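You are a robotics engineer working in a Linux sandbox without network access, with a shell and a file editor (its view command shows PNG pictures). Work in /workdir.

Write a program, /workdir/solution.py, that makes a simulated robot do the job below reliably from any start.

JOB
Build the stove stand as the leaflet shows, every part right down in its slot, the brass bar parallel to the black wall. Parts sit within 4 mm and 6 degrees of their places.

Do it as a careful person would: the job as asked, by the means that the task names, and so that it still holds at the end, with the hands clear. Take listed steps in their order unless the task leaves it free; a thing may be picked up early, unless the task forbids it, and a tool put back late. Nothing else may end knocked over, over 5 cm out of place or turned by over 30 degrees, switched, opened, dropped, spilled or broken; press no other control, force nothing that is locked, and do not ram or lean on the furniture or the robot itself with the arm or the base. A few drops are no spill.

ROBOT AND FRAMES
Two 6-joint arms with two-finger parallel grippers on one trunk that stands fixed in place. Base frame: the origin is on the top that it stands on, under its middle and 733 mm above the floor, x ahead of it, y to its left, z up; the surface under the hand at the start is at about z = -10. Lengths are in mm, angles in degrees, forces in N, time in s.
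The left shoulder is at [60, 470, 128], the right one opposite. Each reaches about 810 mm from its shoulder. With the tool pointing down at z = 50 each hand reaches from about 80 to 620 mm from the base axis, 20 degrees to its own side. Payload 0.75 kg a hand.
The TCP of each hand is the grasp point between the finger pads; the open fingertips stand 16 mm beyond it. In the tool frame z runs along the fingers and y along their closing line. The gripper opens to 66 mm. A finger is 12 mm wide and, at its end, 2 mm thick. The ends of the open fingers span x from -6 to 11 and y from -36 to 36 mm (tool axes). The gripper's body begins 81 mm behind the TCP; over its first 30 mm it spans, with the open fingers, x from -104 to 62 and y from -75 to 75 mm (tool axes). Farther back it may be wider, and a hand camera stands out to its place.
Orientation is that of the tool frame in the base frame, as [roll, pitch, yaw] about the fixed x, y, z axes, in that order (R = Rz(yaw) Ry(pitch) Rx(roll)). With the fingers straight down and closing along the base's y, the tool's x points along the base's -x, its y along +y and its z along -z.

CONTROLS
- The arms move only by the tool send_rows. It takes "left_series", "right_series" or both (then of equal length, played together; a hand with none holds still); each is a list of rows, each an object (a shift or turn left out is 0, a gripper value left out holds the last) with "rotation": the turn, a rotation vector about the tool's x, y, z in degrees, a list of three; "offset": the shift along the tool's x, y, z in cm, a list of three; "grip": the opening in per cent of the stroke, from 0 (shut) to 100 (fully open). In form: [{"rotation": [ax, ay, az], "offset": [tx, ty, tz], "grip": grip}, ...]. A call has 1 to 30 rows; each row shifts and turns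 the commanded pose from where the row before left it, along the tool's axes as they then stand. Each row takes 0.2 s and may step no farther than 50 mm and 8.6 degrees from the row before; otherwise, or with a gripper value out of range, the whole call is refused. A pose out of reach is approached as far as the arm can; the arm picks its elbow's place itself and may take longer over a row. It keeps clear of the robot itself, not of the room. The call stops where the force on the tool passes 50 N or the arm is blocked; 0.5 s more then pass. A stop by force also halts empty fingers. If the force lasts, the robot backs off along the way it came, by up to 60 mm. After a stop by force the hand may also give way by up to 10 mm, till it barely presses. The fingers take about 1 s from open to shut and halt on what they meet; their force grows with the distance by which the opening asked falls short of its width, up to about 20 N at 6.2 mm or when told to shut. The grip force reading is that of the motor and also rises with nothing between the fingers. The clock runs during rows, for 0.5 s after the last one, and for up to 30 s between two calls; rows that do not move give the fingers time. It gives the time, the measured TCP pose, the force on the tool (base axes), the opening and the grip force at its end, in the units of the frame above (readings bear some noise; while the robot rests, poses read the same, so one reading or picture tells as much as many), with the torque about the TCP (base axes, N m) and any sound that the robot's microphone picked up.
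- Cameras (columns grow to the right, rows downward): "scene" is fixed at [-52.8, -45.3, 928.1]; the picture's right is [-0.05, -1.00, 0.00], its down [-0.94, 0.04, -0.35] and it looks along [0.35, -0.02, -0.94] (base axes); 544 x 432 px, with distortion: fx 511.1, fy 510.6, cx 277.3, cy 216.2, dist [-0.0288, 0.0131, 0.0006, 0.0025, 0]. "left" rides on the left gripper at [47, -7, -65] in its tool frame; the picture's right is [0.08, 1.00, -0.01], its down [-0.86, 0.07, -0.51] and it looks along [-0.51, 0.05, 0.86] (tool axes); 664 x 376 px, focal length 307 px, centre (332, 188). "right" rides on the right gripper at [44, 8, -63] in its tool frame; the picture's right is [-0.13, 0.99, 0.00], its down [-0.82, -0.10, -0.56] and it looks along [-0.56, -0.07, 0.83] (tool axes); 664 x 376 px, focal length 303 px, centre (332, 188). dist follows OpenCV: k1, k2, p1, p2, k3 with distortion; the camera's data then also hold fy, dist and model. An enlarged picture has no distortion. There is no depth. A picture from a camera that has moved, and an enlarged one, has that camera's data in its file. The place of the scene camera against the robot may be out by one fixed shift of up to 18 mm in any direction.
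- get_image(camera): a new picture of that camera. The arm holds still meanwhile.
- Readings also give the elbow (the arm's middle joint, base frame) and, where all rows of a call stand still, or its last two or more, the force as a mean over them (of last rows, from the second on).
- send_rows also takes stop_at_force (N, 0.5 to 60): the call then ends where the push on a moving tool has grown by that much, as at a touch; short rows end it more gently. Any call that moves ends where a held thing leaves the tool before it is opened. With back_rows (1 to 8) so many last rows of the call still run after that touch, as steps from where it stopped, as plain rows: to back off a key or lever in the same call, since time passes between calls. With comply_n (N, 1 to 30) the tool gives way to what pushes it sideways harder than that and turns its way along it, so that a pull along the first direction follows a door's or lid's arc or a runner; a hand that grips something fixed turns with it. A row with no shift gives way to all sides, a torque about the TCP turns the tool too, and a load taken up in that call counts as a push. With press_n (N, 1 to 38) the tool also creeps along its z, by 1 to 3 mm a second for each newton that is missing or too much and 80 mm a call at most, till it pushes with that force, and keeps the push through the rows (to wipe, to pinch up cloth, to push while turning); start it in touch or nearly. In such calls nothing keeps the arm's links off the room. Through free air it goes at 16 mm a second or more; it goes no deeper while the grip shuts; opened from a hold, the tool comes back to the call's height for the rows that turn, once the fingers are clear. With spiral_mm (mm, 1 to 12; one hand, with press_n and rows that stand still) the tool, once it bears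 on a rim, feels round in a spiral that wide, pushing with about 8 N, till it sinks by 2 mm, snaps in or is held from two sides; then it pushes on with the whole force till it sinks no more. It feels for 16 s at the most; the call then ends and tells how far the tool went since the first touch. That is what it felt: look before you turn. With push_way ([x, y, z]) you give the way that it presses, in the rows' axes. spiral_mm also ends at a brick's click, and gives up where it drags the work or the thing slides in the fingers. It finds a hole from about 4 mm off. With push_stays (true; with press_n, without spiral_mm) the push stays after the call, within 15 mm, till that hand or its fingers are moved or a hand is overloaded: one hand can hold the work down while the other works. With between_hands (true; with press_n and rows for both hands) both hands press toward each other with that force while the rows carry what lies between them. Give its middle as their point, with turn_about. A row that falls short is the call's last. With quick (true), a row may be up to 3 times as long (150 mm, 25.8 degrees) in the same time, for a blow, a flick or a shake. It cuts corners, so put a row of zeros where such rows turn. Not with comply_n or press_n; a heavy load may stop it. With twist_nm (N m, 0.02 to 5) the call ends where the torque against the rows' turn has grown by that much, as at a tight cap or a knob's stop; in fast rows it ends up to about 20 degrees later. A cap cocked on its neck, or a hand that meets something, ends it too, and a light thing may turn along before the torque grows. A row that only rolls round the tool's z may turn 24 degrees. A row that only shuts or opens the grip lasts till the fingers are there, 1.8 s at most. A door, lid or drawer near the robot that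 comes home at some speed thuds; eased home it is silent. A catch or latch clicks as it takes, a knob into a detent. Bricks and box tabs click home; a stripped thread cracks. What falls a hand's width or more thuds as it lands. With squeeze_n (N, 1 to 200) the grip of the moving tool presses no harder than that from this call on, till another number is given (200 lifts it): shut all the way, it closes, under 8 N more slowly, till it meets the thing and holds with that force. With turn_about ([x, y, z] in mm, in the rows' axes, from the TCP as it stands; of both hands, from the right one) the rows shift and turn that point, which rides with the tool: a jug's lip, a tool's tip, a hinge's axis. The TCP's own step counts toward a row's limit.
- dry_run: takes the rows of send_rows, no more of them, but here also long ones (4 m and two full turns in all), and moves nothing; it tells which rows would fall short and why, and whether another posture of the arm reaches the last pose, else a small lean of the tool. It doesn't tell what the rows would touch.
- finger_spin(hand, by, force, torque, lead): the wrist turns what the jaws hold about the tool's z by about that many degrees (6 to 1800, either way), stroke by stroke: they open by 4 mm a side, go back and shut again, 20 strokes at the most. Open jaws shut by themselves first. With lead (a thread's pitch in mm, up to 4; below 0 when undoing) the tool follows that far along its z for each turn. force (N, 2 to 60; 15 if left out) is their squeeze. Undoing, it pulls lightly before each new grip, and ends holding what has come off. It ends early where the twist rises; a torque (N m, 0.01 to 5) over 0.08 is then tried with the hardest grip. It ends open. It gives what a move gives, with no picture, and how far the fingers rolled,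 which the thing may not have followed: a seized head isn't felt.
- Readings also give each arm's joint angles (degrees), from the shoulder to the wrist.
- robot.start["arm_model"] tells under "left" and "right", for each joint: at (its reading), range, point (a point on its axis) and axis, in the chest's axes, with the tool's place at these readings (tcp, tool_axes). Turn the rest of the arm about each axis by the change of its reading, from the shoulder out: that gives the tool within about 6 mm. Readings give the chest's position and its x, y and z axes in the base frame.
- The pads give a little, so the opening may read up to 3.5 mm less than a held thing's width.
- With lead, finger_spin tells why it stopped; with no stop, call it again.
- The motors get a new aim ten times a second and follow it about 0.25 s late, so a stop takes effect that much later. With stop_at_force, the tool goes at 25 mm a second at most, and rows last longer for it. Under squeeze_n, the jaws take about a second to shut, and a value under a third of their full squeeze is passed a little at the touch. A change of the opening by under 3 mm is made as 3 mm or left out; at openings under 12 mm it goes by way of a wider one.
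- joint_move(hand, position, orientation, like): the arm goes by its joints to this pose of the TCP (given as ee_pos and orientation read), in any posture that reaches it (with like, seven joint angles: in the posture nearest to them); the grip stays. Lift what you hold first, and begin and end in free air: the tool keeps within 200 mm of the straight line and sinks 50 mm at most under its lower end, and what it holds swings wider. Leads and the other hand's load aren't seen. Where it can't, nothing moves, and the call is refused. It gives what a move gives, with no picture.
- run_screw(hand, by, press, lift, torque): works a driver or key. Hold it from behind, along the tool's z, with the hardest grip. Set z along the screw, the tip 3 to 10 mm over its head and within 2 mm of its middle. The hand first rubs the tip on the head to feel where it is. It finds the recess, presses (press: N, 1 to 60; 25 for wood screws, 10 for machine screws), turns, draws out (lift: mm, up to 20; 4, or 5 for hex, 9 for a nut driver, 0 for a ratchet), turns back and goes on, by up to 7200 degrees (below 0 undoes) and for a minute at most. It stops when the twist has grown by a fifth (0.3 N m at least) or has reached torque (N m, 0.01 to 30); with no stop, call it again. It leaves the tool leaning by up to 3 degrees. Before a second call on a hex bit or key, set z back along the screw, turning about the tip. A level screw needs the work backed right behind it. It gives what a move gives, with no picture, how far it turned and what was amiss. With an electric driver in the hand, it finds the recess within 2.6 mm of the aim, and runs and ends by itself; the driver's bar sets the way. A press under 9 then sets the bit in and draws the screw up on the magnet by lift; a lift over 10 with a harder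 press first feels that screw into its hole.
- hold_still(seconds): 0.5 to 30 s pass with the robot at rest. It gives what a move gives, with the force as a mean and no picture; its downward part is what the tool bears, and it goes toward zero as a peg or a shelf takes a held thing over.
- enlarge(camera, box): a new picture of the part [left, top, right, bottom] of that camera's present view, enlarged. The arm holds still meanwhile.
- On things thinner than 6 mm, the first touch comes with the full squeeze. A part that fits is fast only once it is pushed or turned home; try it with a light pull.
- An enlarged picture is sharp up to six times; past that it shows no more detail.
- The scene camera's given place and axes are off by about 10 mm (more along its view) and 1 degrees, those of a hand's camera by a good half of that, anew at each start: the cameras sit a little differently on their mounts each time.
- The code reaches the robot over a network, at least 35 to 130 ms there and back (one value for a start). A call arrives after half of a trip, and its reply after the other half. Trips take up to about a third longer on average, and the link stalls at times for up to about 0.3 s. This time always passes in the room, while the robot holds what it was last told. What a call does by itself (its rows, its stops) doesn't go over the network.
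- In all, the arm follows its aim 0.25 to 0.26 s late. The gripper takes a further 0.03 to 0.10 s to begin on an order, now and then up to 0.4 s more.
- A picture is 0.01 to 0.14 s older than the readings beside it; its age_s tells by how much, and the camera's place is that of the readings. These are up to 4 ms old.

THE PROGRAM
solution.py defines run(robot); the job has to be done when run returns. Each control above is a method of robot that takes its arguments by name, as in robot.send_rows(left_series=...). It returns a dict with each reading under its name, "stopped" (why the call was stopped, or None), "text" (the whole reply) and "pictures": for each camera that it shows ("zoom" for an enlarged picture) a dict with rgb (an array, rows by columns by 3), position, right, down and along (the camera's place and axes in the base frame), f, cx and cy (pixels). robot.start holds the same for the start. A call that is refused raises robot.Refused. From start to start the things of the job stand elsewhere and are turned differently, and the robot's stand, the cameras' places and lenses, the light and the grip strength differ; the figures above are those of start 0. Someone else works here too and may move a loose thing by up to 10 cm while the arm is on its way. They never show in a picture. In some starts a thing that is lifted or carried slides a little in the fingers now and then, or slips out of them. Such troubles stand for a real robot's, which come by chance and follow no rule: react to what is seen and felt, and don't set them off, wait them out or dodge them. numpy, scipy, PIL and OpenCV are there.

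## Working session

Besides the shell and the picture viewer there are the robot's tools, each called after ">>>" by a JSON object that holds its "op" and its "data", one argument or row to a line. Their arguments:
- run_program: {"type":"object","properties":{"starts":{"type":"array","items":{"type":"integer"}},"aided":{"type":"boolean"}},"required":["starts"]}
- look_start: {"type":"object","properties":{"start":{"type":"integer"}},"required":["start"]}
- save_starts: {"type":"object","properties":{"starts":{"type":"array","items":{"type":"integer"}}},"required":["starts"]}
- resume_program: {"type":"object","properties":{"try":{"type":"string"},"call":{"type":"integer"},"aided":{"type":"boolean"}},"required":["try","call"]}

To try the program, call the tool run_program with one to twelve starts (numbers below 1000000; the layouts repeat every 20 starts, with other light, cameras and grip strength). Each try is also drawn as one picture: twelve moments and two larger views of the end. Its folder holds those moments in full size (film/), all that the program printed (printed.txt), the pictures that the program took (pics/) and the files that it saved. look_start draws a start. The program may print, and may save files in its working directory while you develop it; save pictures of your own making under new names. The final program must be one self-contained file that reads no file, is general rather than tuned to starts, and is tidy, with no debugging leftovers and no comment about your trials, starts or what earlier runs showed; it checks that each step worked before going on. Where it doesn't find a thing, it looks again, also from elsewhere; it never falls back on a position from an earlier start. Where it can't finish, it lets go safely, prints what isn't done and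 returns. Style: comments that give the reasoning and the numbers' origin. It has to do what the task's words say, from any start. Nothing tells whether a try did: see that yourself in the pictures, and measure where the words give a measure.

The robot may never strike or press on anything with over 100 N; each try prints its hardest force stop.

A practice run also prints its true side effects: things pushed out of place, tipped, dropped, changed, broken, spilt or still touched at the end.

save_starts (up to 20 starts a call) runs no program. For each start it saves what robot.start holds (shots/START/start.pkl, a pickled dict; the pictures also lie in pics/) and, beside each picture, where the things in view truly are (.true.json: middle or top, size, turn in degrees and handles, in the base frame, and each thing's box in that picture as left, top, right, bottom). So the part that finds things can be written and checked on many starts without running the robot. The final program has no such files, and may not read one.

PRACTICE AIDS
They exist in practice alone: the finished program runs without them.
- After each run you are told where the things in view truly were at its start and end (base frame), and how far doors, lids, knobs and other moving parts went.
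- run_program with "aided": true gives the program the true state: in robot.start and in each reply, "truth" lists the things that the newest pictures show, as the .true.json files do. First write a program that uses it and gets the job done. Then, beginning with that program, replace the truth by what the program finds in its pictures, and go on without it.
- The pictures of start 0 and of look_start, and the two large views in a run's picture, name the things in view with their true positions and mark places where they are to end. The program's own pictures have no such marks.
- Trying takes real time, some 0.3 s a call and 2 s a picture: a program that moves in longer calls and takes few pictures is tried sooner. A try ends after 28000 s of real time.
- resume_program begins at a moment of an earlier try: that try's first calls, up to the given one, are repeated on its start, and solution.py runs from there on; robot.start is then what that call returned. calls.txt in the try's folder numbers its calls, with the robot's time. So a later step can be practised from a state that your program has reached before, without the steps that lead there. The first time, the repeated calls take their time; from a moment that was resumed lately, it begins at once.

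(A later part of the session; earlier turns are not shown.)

```bash
cd /workdir && sed -n 1080,1560p solution.py
```

```text
        points = np.vstack([thing.placed().points for thing in things]) if things else None
        view = arm.look(points, margin)
        partner = self.other(arm)
        view.fingers += gripper_shape(partner.gap()).at(inv(view.camera) @ partner.pose()).solids
        return view

    def face(self, arm, point, heading=0):
        """Takes a hand to where its camera looks down on the table around a point."""
        point = np.r_[point[:2], self.table]
        hand, obstacles, around = self.hand(arm), self.obstacles(), point + circle(125, 50, 24)

        def cost(T):
            return (3 * max(arm.strain(T), 0.85) - self.room(hand.at(T), obstacles) / 30
                    - min(arm.would_see(T, around), 0.9))

        choices = [arm.within_reach(arm.viewpoint(point, far, lean, heading + aside))
                   for aside, far, lean in product((0, 35, -35), (310, 380), (10, 25, -5, -20))]
        self.travel(arm, min(choices, key=cost))

    def doubt(self, thing, aside, yaw):
        """The spread of a loose thing's pose. One that has fallen onto another may lean."""
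        axes = abs(thing.pose()[:3, :3].T)
        leans = thing.lies() and thing.middle()[2] > self.table + thing.width() / 2 + 7
        height, tilt = (6, 9) if leans else (3, 0.6)
        return spread(*axes @ (aside, aside, height),
                      *axes @ (tilt, tilt, yaw) * (1, 1, 0.01 if thing.round else 1))

    def fit(self, thing, sigma, views, guess=None, without=None):
        """Fits a thing together with the parts that sit in it."""
        riders = [part for part in self.on(thing) if part is not without]
        shape = sum((part.shape.at(part.local).thinned(3) for part in riders), thing.shape)
        cover = [planes for other in self.things if other not in [thing, *riders, *self.lost]
                 for planes in other.placed().solids]
        fit = Fit(shape, thing.pose() if guess is None else guess, sigma, views, cover)
        return fit


# ---------------------------------------------------------------- calibration

# Two rounds of poses from which to look over the table: swing, lean and radius of Arm.folded().
ROUNDS = (((0, 10, 260), (35, 10, 260), (70, 0, 220), (105, 0, 180)),
          ((-15, 0, 180), (20, 0, 180), (50, 10, 300), (85, 0, 260), (120, 0, 180)))
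# From where to see the foot, so that every joint varies: the arguments of Arm.viewpoint().
SIGHTS = ((350, 10, 0, 0), (360, 35, 0, 0), (285, 20, 40, 0), (245, 5, 0, 80), (245, 5, 0, -80),
          (285, 20, -40, 0))
TABLE = (310, 0), (410, 660)        # the middle and half size of all that the arms reach
# A shape that is truly there has 0.7 to 1 of its edges borne out, a wrong one 0.2 to 0.5.
FOUND = 0.6


def tour(scene, arm, lookouts):
    scene.park(scene.other(arm))
    for lookout in lookouts:
        scene.travel(arm, arm.folded(*lookout))
        yield scene.look(arm)


def calibrate_mount(scene, arm):
    """Finds where the camera truly sits on the hand, from the open fingers in its pictures."""
    outline, views = finger_shape(STROKE), []
    for view in tour(scene, arm, ROUNDS[0]):
        views.append(view.moved(arm.mount, fingers=[]))
        if len(views) > 1:
            fit = Fit(Shape(outline.points, outline.directions), np.eye(4),
                      spread(5, 5, 5, .4, .4, .4), views[-2:], trials=4000)
            if fit.support > FOUND:
                arm.mount = inv(fit.pose) @ arm.mount
                return
    raise Trouble(f"the {arm.side} camera doesn't show its fingers")


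def sight_foot(scene, view, middle, half):
    """The foot's pose and size in one picture, or None. Size and distance aren't yet told apart."""
    overhead, options = Overhead([view], middle, half), []
    for size in 1.07 ** np.arange(-3, 4):
        rests = [shift(z=scene.table + FOOT_TOP * (1 - size)) @ R for R in turns(72)[:18]]
        (score, guess), = overhead.find(SHAPES["foot"].scaled(size), rests, count=1)
        options.append((score, size, guess))
    _, size, guess = max(options)
    fit = Fit(SHAPES["foot"].scaled(size), guess, spread(6, 6, 15, 3, 3, 3), [view], trials=3000)
    # With this much freedom, a false fit gets up to two thirds of its edges borne out.
    return (fit.pose, size) if fit.support > 0.8 and fit.count > 150 else None


def gather_sightings(scene, arm):
    """Looks at the foot from several sides. Gives the joint readings with its pose and size."""
    for view in tour(scene, arm, ROUNDS[0][1:] + ROUNDS[1]):
        first, sightings = sight_foot(scene, view, *TABLE), []
        if not first:
            continue
        target = np.r_[first[0][:2, 3], scene.table + FOOT_TOP]
        for sight in SIGHTS:
            scene.travel(arm, arm.within_reach(arm.viewpoint(target, *sight)))
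            found = sight_foot(scene, scene.look(arm), target[:2], (200, 200))
            if found:
                sightings.append((arm, arm.joints(), *found))
                target[:2] = found[0][:2, 3]
        if len(sightings) >= 4:
            return sightings
    raise Trouble(f"the {arm.side} camera doesn't find the foot")


def calibrate(scene):
    """Fits the joints' errors and the kit's size so that all sightings show one level foot."""
    sightings = []
    for arm in scene.arms:
        calibrate_mount(scene, arm)
        sightings += gather_sightings(scene, arm)
    first = sightings[0][2]
    # What a camera truly measures is the pose of a foot of unit size in its own frame.
    measured = []
    for arm, q, foot, size in sightings:
        foot = min((foot @ R for R in turns(4)), key=lambda T: angle_between(T, first))
        seen = inv(arm.forward(q) @ arm.mount) @ foot
        measured.append((arm, q, seen[:3, 3] / size, seen[:3, :3]))

    def unpack(p):
        own = {arm: (c[:10], about(FINGERTIP, twist(np.r_[0, 0, 0, c[10:]])) @ arm.mount)
               for arm, c in zip(scene.arms, p[5:].reshape(2, 13) * DEG)}
        return pose(p[:3]) @ turn(Z, p[3] * DEG), 1 + p[4] / 100, own

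    def misfit(p):
        level, scale, own = unpack(p)
        # Joints are off by a few degrees, and the camera is turned by about half a degree.
        result = [p[5:] / np.tile([2] * 10 + [0.6] * 3, 2)]
        for arm, q, position, axes in measured:
            calibration, mount = own[arm]
            camera = arm.forward(q + arm.joint_error(q, calibration)) @ mount
            error = untwist(inv(level) @ camera @ pose(position * scale, axes))
            result.append(error / spread(1, 1, 1, .25, .25, .25))
        return np.concatenate(result)

    start = np.r_[first[:3, 3], yaw_of(first) / DEG, np.zeros(27)]
    solution = least_squares(misfit, start, loss="soft_l1", f_scale=2, max_nfev=60, ftol=1e-4)
    if np.mean(abs(solution.fun[26:].reshape(-1, 6)).max(axis=1) > 8) > 0.25:
        raise Trouble("the sightings of the foot don't agree")
    level, scene.scale, own = unpack(solution.x)
    for arm in scene.arms:
        arm.calibration, arm.mount = own[arm]
    scene.foot, scene.table = Thing("foot", scene.scale, level), level[2, 3]
    scene.things.append(scene.foot)


# ---------------------------------------------------------------- finding the things

# A thing's colour; the height and width of the patch that has it and its least share there; and
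# the support that a fit needs. Plain edges are seen best, but are also most easily mistaken.
Looks = namedtuple("Looks", "colour height width share support")
LOOKS = {"foot": Looks("grey", 24, 120, .5, .65), "plate holder": Looks("wood", 20, 120, .45, .78),
         "post holder": Looks("wood", 20, 50, .6, .63), "dish": Looks("brass", 10, 40, .6, .58),
         "burner": Looks("purple", 15, 50, .08, .7), "post": Looks("grey", 18, 15, .3, .77)}


def overview(scene, lookouts):
    return [view for arm in scene.arms if not scene.on(arm) for view in tour(scene, arm, lookouts)]


def circle_round(scene, thing, headings, margin=None):
    """Pictures of a thing's place from several sides, enlarged if a margin is given."""
    arm = scene.nearest_arm(thing.middle())
    for heading in headings:
        scene.face(arm, thing.middle(), heading)
        yield scene.look(arm, [thing, *scene.on(thing)], margin) if margin else scene.look(arm)


def ever_wider(scene, thing, views):
    """Batches of views to search in: those at hand or of its last place, then the whole table."""
    if views:
        yield views, TABLE
    else:
        yield list(circle_round(scene, thing, (-40, 40))), (thing.middle()[:2], (260, 260))
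    for lookouts in ROUNDS[::-1]:
        yield overview(scene, lookouts), TABLE


def rests(scene, thing):
    """The ways in which a thing may rest over the table's origin, in groups, likeliest first."""
    groups, levels = [turns(120)[:1 if thing.round else 120 // len(thing.turns)]], [[0]]
    if thing.grip is not None:
        # What slips from the fingers may fall over, and land on the foot or a holder, or half so.
        fallen = [R @ thing.lying() for R in turns(60)]
        groups = {"post": [fallen[:30], turns(24)[:6]], "burner": [*groups, fallen[::2]],
                  "dish": groups}[thing.kind]
        levels.append([FOOT_TOP * thing.scale * share for share in (0.5, 1)])
    return [[shift(z=scene.table + z) @ T for T in group for z in heights]
            for heights, group in product(levels, groups)]


def confirm(scene, thing):
    """Whether close looks find a thing about where it is thought to be, and in free space."""
    # A holder's long edges and its row of slots also fit some way along from its true place.
    slips = range(-60, 61, 15) if thing.kind == "holder" else [0]
    needed = LOOKS[thing.name].support
    for view in circle_round(scene, thing, (0, 40, -40), 60):
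        fit = max((scene.fit(thing, scene.doubt(thing, 8, 3), [view], thing.pose() @ shift(x))
                   for x in slips), key=lambda fit: fit.count * fit.support)
        thing.put(fit.pose)
        if fit.support < needed - 0.2 or distance(thing.placed(), scene.obstacles(bare=True)) < -6:
            break
        if fit.support > needed and fit.count > 50:
            return True
    return False


def search(scene, thing, views=()):
    """Finds a lost thing on the table."""
    looks, last = LOOKS[thing.name], thing.pose()
    cover = [planes for shape in scene.obstacles() for planes in shape.grown(7).solids]
    for batch, area in ever_wider(scene, thing, views):
        overhead = Overhead(batch, *area, cover)
        tint = overhead.tint(looks.colour, scene.table + looks.height)
        bonus = 0.4 * np.minimum(smoothed(tint, looks.width) / looks.share, 1)
        bonus -= 0.3 * (looks.colour == "wood") * smoothed(tint, 330)     # that is the floor
        if not views:       # it is likelier to be near its last place
            bonus -= norm((overhead.cells - last[:3, 3])[..., :2], axis=2) / 4000
        for group in rests(scene, thing):
            for score, guess in overhead.find(thing.shape, group, bonus):
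                thing.put(guess)
                if not thing.lies():        # the slots on it have to keep their order
                    thing.put(min((guess @ R for R in thing.turns),
                                  key=lambda T: angle_between(T, last)))
                if score > 0.5 and confirm(scene, thing):
                    scene.lost.remove(thing)
                    return
    thing.put(last)
    raise Trouble(f"the {thing.name} isn't to be found")


def find_leaflet(scene, views):
    """Finds the leaflet's lower edge, a long straight line on the table, to keep clear of it."""
    cover = [planes for shape in scene.obstacles() for planes in shape.grown(8).solids]
    overhead = Overhead(views, (530, 0), (270, 600), cover)
    line = Shape.drawn([np.outer((-170, 170), X)], [], 4)
    rests = [shift(z=scene.table + 2) @ turn(Z, angle * DEG) for angle in range(-130, -50, 2)]
    (score, middle), = overhead.find(line, rests, count=1)
    # It goes on to either side for as long as the edge shows, on the whole.
    scores = overhead.scores(line.scaled(0.02).at(pose(-middle[:3, 3] * (1, 1, 0)) @ middle))
    ends = []
    for side in (-1, 1):
        steps = side * np.arange(150, 350, CELL)
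        evidence = overhead.read(scores, apply(middle, np.outer(steps, X)))
        ends.append(steps[np.argmax(np.cumsum(evidence - 0.15))] + side * 10)
    if score > 0.25:
        # It is up to 300 high and leans back by at least 0.6 of that.
        half, centre = np.ptp(ends) / 2, np.mean(ends)
        face = [rectangle(half, 1, z, centre, 0.6 * z) for z in range(30, 301, 30)]
        scene.fixtures.append(bulk(rectangle(half, 110, 0, centre, 110), *face).at(middle))
        # The room's wall is 220 to 260 behind that edge, and less askew.
        square = blend(middle, pose(middle[:3, 3]) @ turn(Z, -90 * DEG), 0.5)
        scene.fixtures.append(bulk(*(rectangle(900, 100, z, 0, 290) for z in (0, 600))).at(square))


def look_round(scene, thing, headings=(0, 45, -45), margin=50):
    """Pictures of a holder or the foot from three sides, each placed by it as it stands level."""
    views = []
    for view in circle_round(scene, thing, headings, margin):
        fit = scene.fit(thing, scene.doubt(thing, 5, 1.5), [view])
        if fit.support > FOUND:
            if not views:
                thing.put(scene.standing(fit.pose))
            view.camera = thing.pose() @ inv(fit.pose) @ view.camera
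            views.append(view)
    if len(views) < 2:
        raise scene.lose(thing)
    return views


def slotted(holder, name, x):
    """A part as it would stand in one of a holder's slots."""
    slot = pose(np.array([x, 0, SLOT_FLOOR[name.split()[-1]]]) * holder.scale)
    return Thing(name, holder.scale, slot @ turn(Z, 90 * DEG), holder)


def sort_plates(scene, holder, views):
    """The slots of the red walls, the black wall, the brass bar and the steel bar.

    Colours shift with the light and the camera, so the plates are only compared with each other.
    """
    def support(name, x):
        part = slotted(holder, name, x)
        return scene.fit(part, PLAY[part.kind], views).support

    def colour(x, z):
        """The log of the colour on a plate's face at a height. Edge-on, it is easily missed."""
        points = np.array([(x, y, z) for y in range(-40, 41, 4)]) * holder.scale
        points = apply(holder.pose(), points)
        slants = [abs(unit(view.camera[:3, 3] - points[10]) @ holder.pose()[:3, 0])
                  for view in views]
        samples = [view.sample(view.project(points)[None])[0, view.shows(points)]
                   for view, slant in zip(views, slants) if slant > 0.3 * max(slants)]
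        return np.log(5 + np.median(np.vstack([*samples, (128, 128, 128)]), axis=0))

    # Walls reach up to 76 and bars to 34.
    slots = sorted(PLATE_SLOTS, key=lambda x: support("brass bar", x) - support("black wall", x))
    return (sorted(slots[:4], key=lambda x: colour(x, 60) @ (-1, 1, 0))
            + sorted(slots[4:], key=lambda x: colour(x, 29) @ (-1, 0, 1)))


def stock(scene, holder):
    """Sees which part stands in which slot of a holder, and how."""
    views = look_round(scene, holder)
    if holder.name == "post holder":
        names, slots = ["post"] * 4, POST_SLOTS
    else:
        names, slots = PLATES, sort_plates(scene, holder, views)
    scene.things += [slotted(holder, name, x) for name, x in zip(names, slots)]
    for part in scene.on(holder):
        part.slots[holder] = part.local
        fit = scene.fit(part, PLAY[part.kind], views)
        if fit.support > FOUND:
            part.put(fit.pose, holder)


# ---------------------------------------------------------------- planning

# The part is first thought of as turned by one of its symmetries, so that y is the closing line.
Plan = namedtuple("Plan", "cost arm part symmetry grip seat")


def effort(scene, arm, T, rise, hand, obstacles):
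    """The cost of working at a tool pose that is reached from straight above.

    It grows near the joints' limits, where the arm is least exact, and near other things.
    """
    strain = max(arm.strain(T), arm.strain(shift(z=rise) @ T))
    if strain > 1:
        return np.inf
    body = scene.room(GRIPPER_BODY.at(T), obstacles)
    if body < 5 or scene.room(hand.at(T), obstacles) < 0:
        return np.inf
    return 2 * strain ** 2 + max(0, 1 - body / 30) + 0.3 * (arm.inverse(T)[5] / np.pi) ** 2


def make_plan(scene, parts, seat, spins=None):
    """The easiest way to bring one of some like parts to a seat (foot's frame), or None."""
    hand = gripper_shape(min(STROKE, parts[0].width() + 12))      # 6 mm to spare on either side
    seats = [seat @ R for R in spins or parts[0].turns]
    best = Plan(np.inf, *[None] * 5)
    for part in parts:
        obstacles, held = scene.obstacles(part), part.site in scene.arms
        symmetries = part.turns + part.flips
        rise = part.entry() + 8 if held else max(LIFT, part.entry() + 20)
        options = [((0, inv(part.local)), part.site)] if held else product(part.grips(), scene.arms)
        for (cost, grip), arm in options:
            if cost >= best.cost:
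                continue
            picks = [0] if held else [
                effort(scene, arm, part.pose() @ R @ grip, 52, hand, obstacles) for R in symmetries]
            if cost + min(picks) >= best.cost:
                continue
            puts = [effort(scene, arm, scene.foot.pose() @ T @ grip, rise, hand, obstacles)
                    for T in seats]
            if cost + min(picks) + min(puts) < best.cost:
                best = Plan(cost + min(picks) + min(puts), arm, part, symmetries[np.argmin(picks)],
                            grip, seats[np.argmin(puts)])
    return best if best.arm else None


def watch(scene, plan):
    """Sends the free hand to where it sees the part over its seat, and a plate not edge-on."""
    arm, part, foot = scene.other(plan.arm), plan.part, scene.foot
    mouth = foot.pose() @ shift(z=part.entry() + 5) @ plan.seat
    busy = [gripper_shape(20).at(mouth @ plan.grip)]
    points, target = apply(mouth, part.shape.points[::5]), apply(mouth, part.height / 2 * Z)
    cover = [planes for shape in scene.obstacles(part) + busy for planes in shape.solids]
    passes = [blend(plan.arm.pose(), shift(z=30) @ mouth @ plan.grip, k / 3) for k in range(4)]
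    obstacles = scene.obstacles() + busy + [scene.limb(plan.arm, T) for T in passes]

    def merit(T):
        if arm.strain(T) > 0.9 or scene.room(scene.limb(arm, T), obstacles) < 30:
            return -np.inf
        sight = unit((T @ arm.mount)[:3, 3] - target)
        facing = abs(sight @ mouth[:3, 1]) + (len(part.turns) > 2)
        return (arm.would_see(T, points, cover) + min(facing, 0.55)
                + 0.5 * arm.would_see(T, foot.placed().points[::5]))

    middle = (target + foot.pose()[:3, 3] + 100 * Z) / 2
    choices = [arm.viewpoint(middle, far, lean, heading) for far, lean, heading
               in product((350, 430), (42, 30, 18), (0, -25, 25, -50, 50))] + [arm.folded(45)]
    merits, now = np.array([merit(T) for T in choices]), merit(arm.pose())
    for k in np.argsort(-merits + 0.003 * np.arange(len(merits)))[:8]:
        if merits[k] > now + 0.15:
            route = scene.route(arm, choices[k])
            if route.room > 0 and not route.meets_arm:
                scene.travel(arm, choices[k])
                break


# ---------------------------------------------------------------- measuring at the work

def locate(scene, arm, part):
    """Measures a part that is about to be picked, as this arm sees it."""
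    base = part.site or part
    fit = scene.fit(base, scene.doubt(base, 6, 1.5), [scene.look(arm, [base, part], 20)])
    # From so near, a part that has shifted in its slot spoils much of its holder's fit.
    if fit.support < (0.4 if part.site else FOUND):
        raise scene.lose(base)
    base.put(fit.pose)
    if part.site:
        fit = scene.fit(part, PLAY[part.kind], [scene.look(arm, [part])])
        if fit.support < 0.5:
            raise scene.lose(part)
        part.put(fit.pose, base)


def both_views(scene, arm, part):
    """A picture from each hand, both placed by the stand as the first one sees it.

    Each fit sets out from a level foot, so a picture that shows little of it does no lasting harm.
    """
    foot, views = scene.foot, []
    for eye in (arm, scene.other(arm)):
        view = scene.look(eye, [foot, part, *scene.on(foot)])
        for wider in (1, 3):
            fit = scene.fit(foot, wider * spread(2.5, 2.5, 1.7, .35, .35, .8), [view],
                            scene.standing(foot.pose()), without=part)
            if fit.support > FOUND:
                if not views:
                    foot.put(fit.pose)
                view.camera = foot.pose() @ inv(fit.pose) @ view.camera
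                views.append(view)
                break
    if not views:
        raise scene.lose(foot)
    return views


def between_pads(part):
    """A held part's pose in the tool frame, centred and squared up as the flat pads force it."""
    return twist(untwist(part.local @ part.grip) * (1, 0, 1, 0, 1, 0)) @ inv(part.grip)


def measure_held(scene, arm, part, views):
    """Measures how a part sits in the fingers. It may have slid down or swivelled in them."""
    guess = arm.pose() @ between_pads(part)
    sigma = spread(2.5, .7, 3, .8, 3, .01 if part.round else .8)
    depth = part.height - apply(inv(part.local), FINGERTIP)[2]
    fits = {slide: scene.fit(part, sigma, views, shift(z=-slide) @ guess)
            for slide in range(-8, max(1, int(depth)), 8)}
    fit = fits[max(fits, key=lambda slide: fits[slide].merit - 0.001 * abs(slide))]
    for angle in (0, 15, -15, 30, -30, 45, -45):
        if fit.support < FOUND:
            swivelled = arm.pose() @ about(FINGERTIP, turn(Y, angle * DEG)) @ between_pads(part)
            wide = scene.fit(part, sigma * (3, 2, 3, 2, 4, 1), views, swivelled)
            if wide.support > (FOUND + 0.05 if angle else fit.support):
                fit = wide
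    if fit.support < 0.5 or not holds(arm, part):
        raise Trouble(f"the {part.name} doesn't show in the fingers")
    part.put(fit.pose, arm)
    if angle_between(guess, fit.pose) > 15 * DEG:       # the hand's posture has to be planned anew
        raise Trouble(f"the {part.name} has swivelled in the fingers")


def mouth_of(scene, part, seat, views):
    """The pose, in the foot's frame, at which a part begins to enter its seat.

    The parts that take it have some play in their own seats, so they are measured too.
    """
    mouth = shift(z=part.entry()) @ seat

    def tops(kind, axis):
        """The tops of the two parts of a kind that lie on an axis of the mouth, in its frame."""
        found = []
        for guide in scene.built:
            if guide.kind == kind and abs((inv(seat) @ guide.local)[1 - axis, 3]) < 20:
                fit = scene.fit(guide, spread(.6, .3, .3, .7, .7, 1), views)
                if fit.support > FOUND:
                    guide.put(fit.pose, scene.foot)
                found.append(apply(inv(mouth) @ guide.local, guide.height * Z))
        return sorted(found, key=lambda top: top[axis])

    if part.kind in ("wall", "bar"):
        a, b = tops("post" if part.kind == "wall" else "wall", 0)
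        middle = (a + b) / 2
        if part.name == "brass bar":        # its lap has to line up with the other two notches
            middle[0] = np.mean(tops("wall", 1), axis=0)[0]
        if part.name == "steel bar":
            lap, = tops("bar", 0)
            middle[:2] = lap[0], (middle[1] + 2 * lap[1]) / 3
        mouth = mouth @ pose(middle) @ turn(Z, np.arctan2(*(b - a)[1::-1]))
    if part.kind == "burner":
```

```bash
cd /workdir && sed -n 1560,1900p solution.py
```

```text
    if part.kind == "burner":
        dish, = (thing for thing in scene.built if thing.kind == "dish")
        mouth[:2, 3] = dish.local[:2, 3]
    return mouth


def seated(scene, part, seat, T):
    """Whether a part at T is well within the 4 mm and 6 degrees that the job allows."""
    errors = [inv(scene.foot.pose() @ seat @ R) @ T for R in part.turns]
    error = max(errors, key=np.trace)
    middle = part.height / 2 * Z
    turned = untwist(error)[3:] * (1, 1, not part.round)
    return norm(apply(error, middle) - middle) < 3.2 and norm(turned) < 5 * DEG


# ---------------------------------------------------------------- picking and placing

def holds(arm, part):
    """Empty fingers shut to zero, and the pads give by up to 3.5 mm."""
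    return max(0.25, part.width() - 3.5) < arm.gap() < part.width() + 2.5


def lower(arm, goal, most):
    """Goes straight down to a pose. A joint that sticks makes up for it later, hence the limit."""
    for _ in range(3):
        height = (arm.pose() - goal)[2, 3]
        if height > 2 and arm.force()[2] < 20:
            arm.nudge(-min(height, most) * Z)


def pick(scene, plan):
    """Measures a part from just over it, grips it and lifts it clear."""
    arm, part, grip = plan.arm, plan.part, plan.grip
    if part.site is arm:
        return
    part.local = part.local @ plan.symmetry
    # At this height the fingertips are just over the part's top.
    clear = part.placed().bounds[1][2] - apply(part.pose() @ grip, FINGERTIP)[2] + 6
    over = shift(z=clear + 14) @ part.pose() @ grip
    # Wide open they hide the least, but beside the stand there may be no room for that.
    roomy = scene.room(gripper_shape(STROKE).at(over), scene.obstacles(part, bare=True)) > 3
    arm.open_to(STROKE if roomy else part.width() + 13)
    scene.travel(arm, shift(z=6) @ over)
    watch(scene, plan)
    arm.reach(over)
    locate(scene, arm, part)
    goal = part.pose() @ grip
    arm.open_to(part.width() + 13)
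    play = np.array([2.5, min(2, (arm.gap() - part.width()) / 3)])
    for _ in range(4):
        arm.reach(shift(z=clear) @ goal)
        if np.all(abs((arm.pose() - goal)[:2, 3] @ goal[:2, :2]) < play):
            break
    lower(arm, goal, clear)
    # Fingers too far down the dish or the burner would keep it out of its seat.
    error = (arm.pose() - goal)[:3, 3]
    if norm(error[:2]) > 6 or not (-2 if part.round else -10) < error[2] < 5:
        raise Trouble(f"the fingers don't get round the {part.name}")
    arm.open_to(0)
    if not holds(arm, part):
        raise scene.lose(part)
    part.put(part.pose(), arm)
    part.grip = grip
    scene.rise(arm)


def release(scene, arm, part, site=None):
    """Opens only a little till the fingers are clear, so as not to brush the parts around."""
    arm.open_to(part.width() + 16)
    part.put(part.pose(), site)
    arm.lift(LIFT)
    scene.rise(arm)
    arm.open_to(STROKE)


def looks_home(scene, plan):
    """Whether a part is down in its seat, so that the fingers may open.

    One that is caught can slide or swivel in them while the hand goes on down. Few of its edges
    show now, so such a pose has to fit clearly better to be believed.
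    """
    part, views = plan.part, both_views(scene, plan.arm, plan.part)
    home = scene.foot.pose() @ plan.seat
    down = scene.fit(part, PLAY[part.kind] / 3, views, home)
    free = scene.fit(part, spread(4, 1, 6, 1, 10, .01), views)
    high = apply(free.pose - home, part.shape.points)[:, 2].max()
    return down.support > max(0.4, free.support - 0.15) or high < 3.5 + part.entry() / 12


def insert(scene, plan, aside):
    """One try at bringing the part from over its seat, shifted a little aside, right down."""
    arm, part, seat = plan.arm, plan.part, plan.seat
    # The steel bar meets the brass bar's top before it gets to the notches.
    clear = (BAR_HEIGHT - NOTCH_DEPTH) * scene.scale * (part.name == "steel bar")
    arm.reach(shift(z=part.entry() + clear + 7) @ scene.foot.pose() @ seat @ inv(part.local))
    views = both_views(scene, arm, part)
    measure_held(scene, arm, part, views)
    mouth = pose(aside) @ scene.foot.pose() @ mouth_of(scene, part, seat, views)
    home = scene.foot.pose() @ seat

    def depth():
        return (mouth - part.pose())[2, 3]

    def misfit():
        reach, along, across = SLACK[part.kind]
        ends = np.outer((-reach, reach), X) * scene.scale
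        return abs((apply(inv(mouth) @ part.pose(), ends) - ends)[:, :2] / (along, across)).max()

    arm.align(shift(z=clear + 4) @ mouth @ inv(part.local), part.local[:3, 3], misfit)
    arm.nudge((depth() - 7) * Z)
    # A part that stands on the rim lets the soft arm sink by up to 3 mm. A wall that is caught by
    # one corner swivels about it, which takes the hand farther along than the grooves would let it.
    if depth() < 3.3 or part.kind == "wall" and abs((inv(mouth) @ part.pose())[0, 3]) > 2.5:
        return False
    # All parts slide home by their own weight, and pressing would also pull the hand sideways.
    # The arm presses with about 1 N per mm, so short strokes keep a jam gentle.
    lag = 0
    while part.entry() - depth() > 2 and lag < 9:
        stroke, before = min(part.entry() - depth(), 22), depth()
        arm.nudge(-stroke * Z, 45)
        lag = max(0, lag + stroke - (depth() - before))
    # A part that has slid down in the fingers meanwhile is home before the hand is.
    if part.entry() - depth() > max(3, 0.3 * part.entry()):
        return False
    for _ in range(3):      # nothing but the hand centres a bar along its notches
        if part.kind == "bar" and norm((home - part.pose())[:2, 3]) > 1.5:
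            arm.nudge((home - part.pose())[:3, 3] * (1, 1, 0), 20)
    return looks_home(scene, plan)


def place(scene, plan):
    """Carries the held part to its seat, puts it in, and measures where it has come to rest."""
    arm, part, seat, foot = plan.arm, plan.part, plan.seat, scene.foot
    # The first look is from high enough for a part that has slid down in the fingers.
    over = shift(z=part.entry() + 32) @ foot.pose() @ seat @ inv(part.local)
    part.slots[foot] = seat
    scene.travel(arm, arm.within_reach(over, 1))
    watch(scene, plan)
    measure_held(scene, arm, part, both_views(scene, arm, part))
    # After a miss the hand is found aside. How much of that came before the touch isn't known,
    # and with a wall, which swivels, it tells nothing.
    drift = np.zeros(3)
    for share in (0, 0.3, 0, 0.5, 0.15):
        if insert(scene, plan, -share * drift * (part.kind != "wall")):
            break
        drift = np.clip(share * drift + (part.pose() - foot.pose() @ seat)[:3, 3], -4, 4) * (X + Y)
        scene.rise(arm)
    else:
        if not part.flat:       # a new grip may do better
            set_aside(scene, part)
        raise Trouble(f"the {part.name} doesn't go in")
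    release(scene, arm, part, foot)
    views = both_views(scene, arm, part)
    fit = scene.fit(part, 1.5 * PLAY[part.kind], views, foot.pose() @ seat)
    if fit.support < 0.5:
        raise scene.lose(part)
    part.put(fit.pose, foot)


# ---------------------------------------------------------------- sliding the foot

Drag = namedtuple("Drag", "cost stretch lever arm socket path")
EASY_REACH = 580        # from the shoulder to the wrist, with the elbow still bent by 36 degrees


def stretch(scene, foot, steps):
    """By how many mm the farthest of some seats overtaxes the arm that fetches its part."""
    result, pitch = -np.inf, 20 * DEG
    for name, seat in steps:
        part = scene.supply(name)[0]
        arm = scene.nearest_arm(part.pose()[:3, 3])
        top = apply(foot @ seat, (part.entry() + part.height + 10) * Z)
        ways = np.array([(foot @ seat @ R)[:3, 0] for R in part.turns])
        wrists = top + arm.links[2] * (np.cos(pitch) * Z + np.sin(pitch) * ways)
        result = max(result, norm(wrists - arm.shoulder, axis=1).min() - EASY_REACH)
    return result


def hook(arm, point):
    """The tool's pose with the shut fingers' tips at a point."""
    T = arm.within_reach(pose(point) @ turn(Z, arm.bearing(point)) @ DOWN, 0.3)
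    return T @ pose(-FINGERTIP)


def leverage(arm, point, way):
    """The lever by which a pull at a point loads the arm's weak first joint."""
    radius, T = (point - arm.shoulder) * (1, 1, 0), hook(arm, point)
    if arm.strain(shift(z=50) @ T) > 0.9 or -T[2, 2] < np.cos(30 * DEG):
        return np.inf
    # Pushing outward makes the hand bear down on the foot, which is worse than any lever.
    return abs(np.cross(radius, way)[2]) if radius @ way < 0 else norm(radius) + radius @ way


def possible_drags(scene, steps):
    """The straight pulls at a socket that keep the foot clear of everything, best by 15 mm."""
    s, start, obstacles = scene.scale, scene.foot.pose(), scene.obstacles(scene.foot)
    outline = bulk(rectangle(75 * s, 75 * s, 5), rectangle(75 * s, 75 * s, 12))
    margin = min(3, distance(outline.at(start), obstacles) - 1)
    for (i, j), R in product(CORNERS, turns(24)):
        # The fingers' wedge goes 11 mm into a socket.
        socket = np.array([i * SOCKET_OFFSET, j * SOCKET_OFFSET, FOOT_TOP - 11]) * s
        step, path, room = 10 * R[:3, 0], [start], 15
        loads = [leverage(arm, apply(start, socket), R[:3, 0]) for arm in scene.arms]
        while len(path) < 20:
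            # A flat thing that is pulled at one point swings round behind it like a trailer.
            # Pushed, it would swerve to either side. It rubs about 90 mm from its middle.
            point = apply(path[-1], socket)
            lever = (point - path[-1][:3, 3]) * (1, 1, 0)
            swing = np.cross(lever, step)[2] / ((90 * s) ** 2 + lever @ lever)
            path = path + [pose(step) @ about(point, turn(Z, swing)) @ path[-1]]
            room = min(room, distance(outline.at(path[-1]), obstacles))
            if lever @ step < -200 or room < margin:
                break
            rest = max(stretch(scene, path[-1], steps), -12)
            yield Drag(rest + len(path) / 2 + min(loads) / 30 - 1.5 * room, rest, min(loads),
                       scene.arms[np.argmin(loads)], socket, path)


def drag_foot(scene, arm, socket, path):
    """Pulls the foot through some poses, and tells whether the arm was strong enough."""
    foot = scene.foot
    scene.travel(arm, shift(z=50) @ hook(arm, apply(path[0], socket)))
    arm.open_to(STROKE)
    locate(scene, arm, foot)
    hooks = [hook(arm, apply(foot.pose() @ inv(path[0]) @ T, socket)) for T in path]
    arm.open_to(0)
    arm.reach(shift(z=17) @ hooks[0])
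    arm.align(shift(z=17) @ hooks[0], FINGERTIP, lambda: norm((arm.pose() - hooks[0])[:2, 3]) / 2)
    arm.nudge((hooks[0] - arm.pose())[2, 3] * Z)
    came = arm.drag(hooks[1:])
    tip = apply(arm.pose(), FINGERTIP)
    end = min(path, key=lambda T: norm(apply(T, socket) - tip))
    foot.put(pose((tip - apply(end, socket)) * (1, 1, 0)) @ end)
    arm.lift(55)
    scene.face(arm, foot.pose()[:3, 3])
    arm.open_to(STROKE)
    view = scene.look(arm, [foot], 40)
    fit = max((scene.fit(foot, spread(6, 6, 2, .4, .4, 5), [view],
                         about(tip, turn(Z, swing * DEG)) @ foot.pose())
               for swing in range(-24, 25, 12)), key=lambda fit: fit.support)
    if fit.support < FOUND:
        raise scene.lose(foot)
    foot.put(fit.pose)
    return came


def bring_foot_in_reach(scene, steps):
    """Slides the foot, which is too heavy to lift, till the arms can do some steps on it."""
    bearable = 700      # the longest lever to try: any at first, shorter ones after a stall
    for _ in range(8):
        now = stretch(scene, scene.foot.pose(), steps)
        if now < 8:
            return
        drags = [drag for drag in possible_drags(scene, steps)
                 if drag.stretch < now - 7 and drag.lever < bearable]
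        if not drags:
            return
        drag = min(drags, key=lambda drag: drag.cost)
        # The forecast is rough, so look again after 80 mm.
        if not drag_foot(scene, drag.arm, drag.socket, drag.path[:9]):
            bearable = 0.7 * drag.lever


# ---------------------------------------------------------------- when something goes wrong

def free_spots(scene, part):
    """Places on the bare table (foot's frame), those first that both arms reach best."""
    obstacles = scene.obstacles(part)
    spots = [shift(x, y, scene.table) for x in range(170, 451, 40) for y in range(-400, 401, 40)]
    spots.sort(key=lambda spot: max(norm(spot[:3, 3] - arm.shoulder) for arm in scene.arms))
    return (inv(scene.foot.pose()) @ spot for spot in spots
            if distance(part.shape.at(spot), obstacles) >= 30)


def set_aside(scene, part):
    """Stands a part on the table: to let go of it, to right it, or to pass it to the other hand."""
    rests = [np.eye(4)]
    if part.flat:       # it may be held in a way in which it can only go down as it hangs
        hanging = DOWN @ part.local
        low, high = part.shape.at(hanging).bounds
        rests.append(shift(*-(low + high)[:2] / 2, -low[2]) @ hanging)
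    spins = [R @ rest for R, rest in product(turns(12), rests)]
    plans = (make_plan(scene, [part], spot, spins) for spot in free_spots(scene, part))
    plan = min(islice(filter(None, plans), 5), key=lambda plan: plan.cost, default=None)
    if not plan:
        raise Trouble(f"no hand gets at the {part.name}")
    arm, spot = plan.arm, scene.foot.pose() @ plan.seat
    pick(scene, plan)
    scene.travel(arm, arm.within_reach(shift(z=45) @ spot @ inv(part.local), 1))
    if not part.flat:       # a plate is edge-on to the camera of the hand that holds it
        measure_held(scene, arm, part, [scene.look(arm, [part], 30)])
    for _ in range(2):      # the second approach makes up for the first one's error
        arm.reach(shift(z=12) @ spot @ inv(part.local))
    lower(arm, shift(z=-1) @ spot @ inv(part.local), 13)
    release(scene, arm, part)
    part.put(shift(*(part.pose() - spot)[:2, 3]) @ spot)


def recover(scene, thing):
    """Finds a lost thing again. A part may have slipped into its seat or back into its holder."""
    def way(site):
        return norm((site.pose() @ thing.slots[site] - thing.pose())[:2, 3])

    def promise(fit):
        """An empty slot can look like a plate, so it counts against a pose that it was in vain."""
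        return fit.merit - 0.12 * sum(norm(apply(fit.pose - T, thing.height / 2 * Z)) < 12
                                      and abs(fit.pose[:3, 1] @ T[:3, 1]) > 0.8
                                      for T in thing.misses)

    sites = [site for site in sorted(thing.slots, key=way) if thing.flat or way(site) < 60]
    found = {}      # the fits, each with the site in whose slot it is
    for headings, site in product([(0, 45, -45)] + [(20, 80, -70)] * thing.flat, sites):
        views = look_round(scene, site, headings, 120 if thing.kind == "bar" else 50)
        for height in range(0, int(thing.entry()), 4):
            fit = scene.fit(thing, PLAY[thing.kind] * (2, .5, .5, .5, .5, 1), views,
                            shift(z=height) @ site.pose() @ thing.slots[site])
            if (fit.merit if thing.flat else promise(fit)) > FOUND:
                found[fit] = site
        if thing.kind == "bar":
            found.update(dict.fromkeys(fallen_bars(scene, thing, site, views)))
        if any(promise(fit) > 0.7 for fit in found):
            break
    if found:
        fit = max(found, key=promise)
        thing.put(fit.pose, found[fit])
        scene.lost.remove(thing)
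    elif thing.flat:
        raise Trouble(f"the {thing.name} is nowhere that it could be picked up from")
    else:
        search(scene, thing)


def step_back(scene):
    """Gets both hands into free air after a step that failed."""
    for arm in scene.arms:
        with suppress(Trouble):
            for part in scene.on(arm):
                arm.open_to(0)
                if not holds(arm, part):
                    scene.lose(part)
                    arm.open_to(part.width() + 13)
```

```bash
cd /workdir && sed -n 1900,2230p solution.py
```

```text
                    arm.open_to(part.width() + 13)
                    arm.lift(LIFT)        # it may still stand between the fingers
            if not scene.on(arm):
                arm.open_to(max(arm.gap() + 8, 15))
            scene.rise(arm)
            if not scene.on(arm):
                arm.open_to(STROKE)


def persist(scene, step, *arguments):
    """Repeats a step till it works. Whatever has gone missing is searched for first."""
    for remaining in reversed(range(6)):
        try:
            while scene.lost:
                recover(scene, scene.lost[-1])
            return step(scene, *arguments)
        except Trouble as trouble:
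            step_back(scene)
            if not remaining:
                raise trouble


# ---------------------------------------------------------------- a bar that has fallen

# Here a grip is the tool's pose in the bar's bed, and way is by how much the bar is to be slid.
Touch = namedtuple("Touch", "cost arm grip way")


def contrast(bar, T, view, cover):
    """By what share the colour of a bar's face at T differs from that beyond its faintest side."""
    ring = rectangle(BAR_HALF + 5, BAR_HEIGHT / 2 + 6, 0)
    colours = []
    for ends in [(-60 * X, 60 * X), *zip(ring, ring[1:])]:
        points = apply(T, (np.linspace(*ends, 21)[:, (0, 2, 1)] + BAR_HEIGHT / 2 * Z) * bar.scale)
        shown = view.shows(points, () if colours else cover)
        if shown.sum() < 7:
            return 0
        colours.append(np.median(view.sample(view.project(points)[None])[0, shown], axis=0) + 10)
    return abs(np.log(colours[1:] / colours[0])).max(axis=1).min()


def fallen_bars(scene, bar, site, views):
    """Fits of a bar that has come to rest on the table, a holder or the stand, or half on them.

    Any two parallel lines pass for its long edges, so its face has to stand out all round as well.
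    """
    cover = [planes for shape in scene.obstacles(bare=True) for planes in shape.solids]
    overhead, middle = Overhead(views, site.middle()[:2], (260, 260), cover), bar.height / 2 * Z
    # On its edge or on its face: the height, and the rolls about its length to try from there.
    postures = [(np.eye(4), level, (0, 20, -20)) for level in (0, 20)]
    postures += [(bar.lying(), level, (0, 35, 145, 180, 215, 325))
                 for level in (0, 11, 22, FOOT_TOP + WALL_HEIGHT)]
    for posture, level, rolls in postures:
        rest = shift(z=scene.table + level * bar.scale) @ posture
        places = overhead.find(bar.shape, [R @ rest for R in turns(60)], count=4)
        for (_, guess), roll in product(places, np.radians(rolls)):
            lift = abs(np.sin(roll) * posture[2, 1]) * middle
            fit = Fit(bar.shape, pose(lift) @ guess @ about(middle, turn(X, roll)),
                      spread(6, 3, 4, 6, 3, 5), views, cover)
            # A fit with this much freedom has to do better, the more so the less of it shows.
            fit.merit -= 0.13 + 30 / (1 + fit.count)
            above = apply(fit.pose, middle + np.outer(range(-50, 51, 10), X)) + 5 * Z
            free = min(above[:, 2].min() - scene.table, clearance(above, cover)) > 1
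            if (free and fit.merit > FOUND
                    and max(contrast(bar, fit.pose, view, cover) for view in views) > 0.12):
                yield fit


def bed(bar):
    """The frame on a fallen bar's middle with x along it, y level and z upward."""
    along = bar.pose()[:3, 0]
    across = unit(np.cross(Z, along))
    return pose(bar.middle(), np.c_[along, across, np.cross(along, across)])


def best_touch(scene, bar, tips, gap, ways):
    """The easiest of some poses of the fingertips that has room with the bar shifted any way."""
    # The fingers may graze the table, but the body must not come to rest on the stand instead.
    hand, obstacles = gripper_shape(gap) + GRIPPER_BODY.at(shift(z=11)), scene.obstacles(bar)
    grips = [tip @ R @ DOWN @ pose(-FINGERTIP) for tip, R in product(tips, turns(2))]
    beds = [pose(way + 5 * Z) @ bed(bar) for way in ways]
    return min((Touch(max(effort(scene, arm, T @ grip, 52, hand, obstacles) for T in beds)
                      + norm(grip[:2, 3]) / 40, arm, grip, ways[-1])
                for arm, grip in product(scene.arms, grips)), key=lambda touch: touch.cost)


def best_pinch(scene, bar, spare, way=np.zeros(3)):
    tips = [shift(x * bar.scale) for x in (15, -15, 36, -36)]
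    return best_touch(scene, bar, tips, bar.height + spare, [way])


def touch_down(scene, bar, touch, gap):
    """Brings the fingertips down till they bear on a fallen bar, or on what it lies on."""
    arm = touch.arm
    arm.open_to(gap)
    scene.travel(arm, shift(z=60) @ bed(bar) @ touch.grip)
    # The looks from afar have told its height and lean; this one tells which edge has the teeth.
    views, flip = [scene.look(arm, [bar], 20)], about(bar.height / 2 * Z, turn(X, np.pi))
    fit = max((Fit(bar.shape, T, spread(4, 2, 4, 2, 1.5, 1), views)
               for T in (bar.pose(), bar.pose() @ flip)), key=lambda fit: fit.merit)
    if fit.support < 0.45:
        raise scene.lose(bar)
    bar.put(fit.pose)
    goal = bed(bar) @ touch.grip
    arm.reach(shift(z=25) @ goal)
    arm.align(shift(z=25) @ goal, FINGERTIP, lambda: norm((arm.pose() - goal)[:2, 3]) / 2)
    before = arm.force()[2]
    # The arm presses with up to 3 N per mm. On the stand, the fingers may find nothing to bear on.
    for _ in range(12):
        height = (arm.pose() - goal)[2, 3]
        if arm.force()[2] < before + 7 and height > -7:
            arm.nudge(-np.clip(height, 2.5, 8) * Z)


def rake(scene, bar):
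    """Slides a bar under two fingertips to where the hand has room to take it."""
    obstacles = scene.obstacles(bar)
    margin = min(3, distance(bar.placed(), obstacles)) - 2
    tips = [turn(X, lean * DEG) @ turn(Z, 90 * DEG) for lean in (0, 15, -15, 30, -30)]
    for length, R in product(range(20, 161, 20), turns(16)):
        ways = [k * (bed(bar) @ R)[:3, 0] * (1, 1, 0) for k in range(0, length + 1, 10)]
        if (all(distance(bar.placed().at(pose(way)), obstacles) > margin for way in ways)
                and best_pinch(scene, bar, 30, ways[-1]).cost < np.inf):
            touch = best_touch(scene, bar, tips, 40, ways[::2])
            if touch.cost < np.inf:
                break
    else:
        raise Trouble(f"no hand gets at the {bar.name}")
    touch_down(scene, bar, touch, 40)
    bar.put(pose(touch.way) @ bar.pose())
    scene.lost.append(bar)      # it need not follow the fingers
    touch.arm.nudge(touch.way + 8 * unit(touch.way))        # the soft arm falls short by so much
    touch.arm.lift(60)
    touch.arm.open_to(STROKE)
    recover(scene, bar)


def pinch(scene, bar, touch):
    """Takes a bar that lies on its face from edge to edge."""
    arm = touch.arm
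    touch_down(scene, bar, touch, bar.height + 12)
    arm.open_to(0)
    if not abs(arm.gap() - bar.height) < 3.5:
        raise scene.lose(bar)
    # The pads have made it lie square.
    square = shift(z=bar.height / 2) @ turn(X, -np.sign(bar.pose()[2, 1]) * 90 * DEG)
    bar.grip = square @ touch.grip
    bar.put(bed(bar) @ inv(square), arm)
    scene.rise(arm)


def plan_meeting(scene, bar, seat):
    """The pose of the hand that offers a bar, the bar's pose then, and the other hand's grip."""
    giver, taker = bar.site, scene.other(bar.site)
    hand, obstacles, home = gripper_shape(22), scene.obstacles(), scene.foot.pose() @ seat
    grips, options = [], []
    for (cost, grip), R in product(bar.grips(), bar.turns):
        grip = shift(z=-3) @ grip       # deeper, as a hand is less steady than the holder
        grips.append((cost + effort(scene, taker, home @ R @ grip, LIFT, hand, obstacles), grip))
    for x, y, yaw in product((200, 280), (-60, 0, 60), np.radians([0, 25, -25])):
        # With the bar rolled half way up, each hand comes down to it at 45 degrees from its side.
        T = shift(x, y, scene.table + 190) @ turn(Z, yaw) @ turn(X, giver.outward * 45 * DEG)
        offer = min((T @ R @ inv(bar.local) for R in bar.turns), key=lambda tool: tool[2, 2])
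        base = effort(scene, giver, offer, 30, hand, obstacles)
        around = obstacles + [hand.grown(8).at(offer)]
        options += [(base + cost + effort(scene, taker, T @ R @ grip, 70, hand, around),
                     offer, T @ R, grip)
                    for (cost, grip), R in product(grips, bar.turns) if base + cost < np.inf]
    cost, *meeting = min(options, key=lambda option: option[0], default=[np.inf])
    if cost == np.inf:
        raise Trouble(f"the {taker.side} hand can't take over the {bar.name}")
    return meeting


def hand_over(scene, bar, seat):
    """Passes a bar to the other hand, which takes it by its faces."""
    giver, taker = bar.site, scene.other(bar.site)
    offer, meeting, grip = plan_meeting(scene, bar, seat)
    for arm, T in [(taker, meeting @ shift(z=90) @ grip), (giver, offer)] * 2:
        if norm((arm.pose() - T)[:3, 3]) > 30:      # one may have had to make way for the other
            scene.travel(arm, T)
    guess = min((bar.pose() @ R for R in bar.turns), key=lambda T: angle_between(T, meeting))
    fit = scene.fit(bar, spread(4, 4, 4, 1.5, 1.5, 4), [scene.look(taker, [bar], 25)], guess)
    if fit.support < FOUND or norm((fit.pose @ grip - taker.pose())[:3, 3]) > 130:
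        raise Trouble(f"the {bar.name} doesn't show in the fingers")
    taker.open_to(22)
    taker.swing(fit.pose @ shift(z=60) @ grip)
    for height in (35, 18, 18, 0, 0):       # a repeated step makes up for the soft joints
        taker.nudge((fit.pose @ shift(z=height) @ grip - taker.pose())[:3, 3])
    taker.open_to(0)
    if 0.25 < taker.gap() < 5:
        bar.put(fit.pose, taker)
        bar.grip = grip
    free = scene.other(bar.site)
    free.open_to(bar.height + 25)
    free.nudge(-70 * free.pose()[:3, 2], 60)
    free.open_to(STROKE)
    if free is taker:
        raise Trouble(f"the {taker.side} hand missed the {bar.name}")


def right_bar(scene, bar, seat):
    """Deals with a bar that has slipped from the fingers, till it can be fitted like any other."""
    for _ in range(5):
        if bar.pinched():
            hand_over(scene, bar, seat)
        if bar.site or bar.pose()[2, 2] > np.cos(20 * DEG) and make_plan(scene, [bar], seat):
            return
        touch = best_pinch(scene, bar, 12)
        if touch.cost < np.inf:
            pinch(scene, bar, touch)
        else:
            rake(scene, bar)
    raise Trouble(f"the {bar.name} doesn't come out into the open")


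# ---------------------------------------------------------------- the job

def leaflet_steps(scene):
    """The leaflet's steps, as a part's name and its seat in the foot's frame.

    Among like parts the far seats come first, so that no hand has to reach over a finished one.
    The black wall goes on the side that faces the robot, and the brass bar runs parallel to it.
    """
    s, foot, sides = scene.scale, scene.foot.pose(), turns(4)

    def far_first(seats, arm):
        return sorted(seats, key=lambda seat: -norm((foot @ seat)[:3, 3] - arm.shoulder))

    posts = [R @ shift(SOCKET_OFFSET * s, SOCKET_OFFSET * s, SOCKET_FLOOR * s) for R in sides]
    front, *rest = sorted(sides, key=lambda R: (foot @ R)[0, 1])
    wall = shift(0, SOCKET_OFFSET * s, FOOT_TOP * s)
    bar = front @ shift(z=(FOOT_TOP + WALL_HEIGHT - NOTCH_DEPTH) * s)
    seats = [shift(z=RECESS_FLOOR * s), shift(z=(RECESS_FLOOR + DISH_FLOOR) * s),
             *far_first(posts, scene.arms[0]), *far_first([R @ wall for R in rest], scene.arms[1]),
             front @ wall, bar, bar @ sides[1]]
    return list(zip(ORDER, seats))


def survey(scene):
    """Calibrates the arms on the foot, then finds the holders, the leaflet and every part."""
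    for arm in scene.arms:
        arm.reset_aim()
        arm.open_to(STROKE)
    persist(scene, calibrate)
    views = persist(scene, overview, ROUNDS[0])

    def find(name):
        thing = Thing(name, scene.scale, scene.foot.pose())
        scene.things.append(thing)
        scene.lost.append(thing)
        with suppress(Trouble):     # it stays lost then, and the next step searches on
            search(scene, thing, views)
        return thing

    holders = [find("plate holder"), find("post holder")]
    find_leaflet(scene, views)
    for holder in holders:
        persist(scene, stock, holder)
    find("burner")
    find("dish")


def settle_foot(scene):
    """The foot is moved for good once the dish and the burner are no longer in its way."""
    (name, seat), *later = leaflet_steps(scene)[len(scene.built):]
    if name == "post":
        bring_foot_in_reach(scene, [(name, seat), *later])
    elif not make_plan(scene, scene.supply(name), seat):
        bring_foot_in_reach(scene, [(name, seat)])
    scene.steps = leaflet_steps(scene)


def add_part(scene, name, seat):
    """One step of the leaflet, from wherever the part is now. It is done once seen in its seat."""
    part = scene.supply(name)[0]
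    if part.kind == "bar":
        right_bar(scene, part, seat)
    if part.site in scene.arms or not seated(scene, part, seat, part.pose()):
        plan = make_plan(scene, scene.supply(name), seat)
        if not part.flat and (not plan or part.lies()):
            set_aside(scene, part)
            plan = make_plan(scene, [part], seat)
        if not plan:
            raise Trouble(f"no arm can bring the {name} to its place")
        part = plan.part
        pick(scene, plan)
        place(scene, plan)
        if not seated(scene, part, seat, part.pose()):
            raise Trouble(f"the {name} isn't right down in its place")
    part.put(part.pose(), scene.foot)
    scene.built[part] = seat


def inspect(scene):
    """Looks the whole stand over, as a later step may have disturbed an earlier part."""
    views, faults = look_round(scene, scene.foot), []
    for part, seat in scene.built.items():
        fit = scene.fit(part, PLAY[part.kind] / 2, views)
        if fit.count > 50 and not (fit.support > 0.4 and seated(scene, part, seat, fit.pose)):
            faults.append(part.name)
    return faults


def build(scene):
    while len(scene.built) < len(ORDER):
        if len(scene.built) <= ORDER.index("post"):     # the sockets are still free to pull by
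            persist(scene, settle_foot)
        persist(scene, add_part, *scene.steps[len(scene.built)])
    faults = persist(scene, inspect)
    if faults:
        raise Trouble("no longer in place: " + ", ".join(faults))


def run(robot):
    """Builds the stand, and ends with both hands empty and clear of it."""
    scene = Scene(robot)
    try:
        survey(scene)
        build(scene)
        print("The stand is built.")
    except Trouble as trouble:
        print(f"Not done: {trouble}.")
        print("Parts still to be fitted:", ", ".join(ORDER[len(scene.built):]) or "none")
    for arm in scene.arms:
        with suppress(Trouble):
            for part in scene.on(arm):
                set_aside(scene, part)
    for arm in scene.arms:
        with suppress(Trouble):
            scene.park(arm)
```

```bash
cd /workdir && ls && ls runs | tail -3 && grep -n -A3 "fit = Fit(shape, thing.pose()" src/d_scene.py && grep -n "turns" src/b_vision.py; cat sumr.sh; ls dev; ls runs/039_start169
```

```text
__pycache__
bars.sh
data
dev
drops.sh
final.sh
mk.sh
mont.py
old
pics
runs
shots
solution.py
src
start0
sumr.sh
tab.py
039_start174
039_start178
039_start179
222:        fit = Fit(shape, thing.pose() if guess is None else guess, sigma, views, cover)
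223-        show(thing.name, fit)
224-        return fit
150:            turns = Rotation.from_rotvec(twists[:, 3:]).as_matrix().transpose(0, 2, 1)
153:                pixels = view.project(apply(self.guess, points @ turns + twists[:, None, :3]))
#!/bin/sh
# ./sumr.sh 021
for d in runs/$1_start*; do echo "== $d $(tail -1 $d/printed.txt) | entries $(grep -c 'ENTRY' $d/log.txt) fails $(grep 'ENTRY' $d/log.txt | grep False | awk '{printf "%s%s ",$3,$1}')"; grep -E "TROUBLE|REPLY|DRAG|DROPPED" $d/log.txt | cut -c1-170; done
base0.py
base1.py
c1.py
c2.py
c3.py
c4.py
c5.py
c6.py
c7.py
c8.py
c9.py
cal.py
col2.py
col3.py
cov.py
ed.py
ent.py
entries.py
grips.py
h0.py
hold.py
homes.py
kin.py
lay.py
lint.py
mc1.py
mc2.py
meet.py
off.py
pic.py
plot.py
port.py
pre.py
rec18.pkl
replay.py
s1.py
s2.py
s3.py
slot.py
slotc.py
sups.py
sv.py
t1.py
t2.py
t3.py
t31.py
t96.py
v1.py
verdict.py
x1.py
x2.py
x20.py
x3.py
x30.py
x31.py
x32.py
x33.py
x34.py
x36.py
x4.py
x5.py
calls.txt
ck107.pkl
ck145.pkl
ck173.pkl
ck207.pkl
ck239.pkl
ck270.pkl
ck306.pkl
ck385.pkl
ck418.pkl
ck449.pkl
ck483.pkl
ck82.pkl
film
film.png
log.txt
ov
pics
printed.txt
solution.py
start.pkl
```

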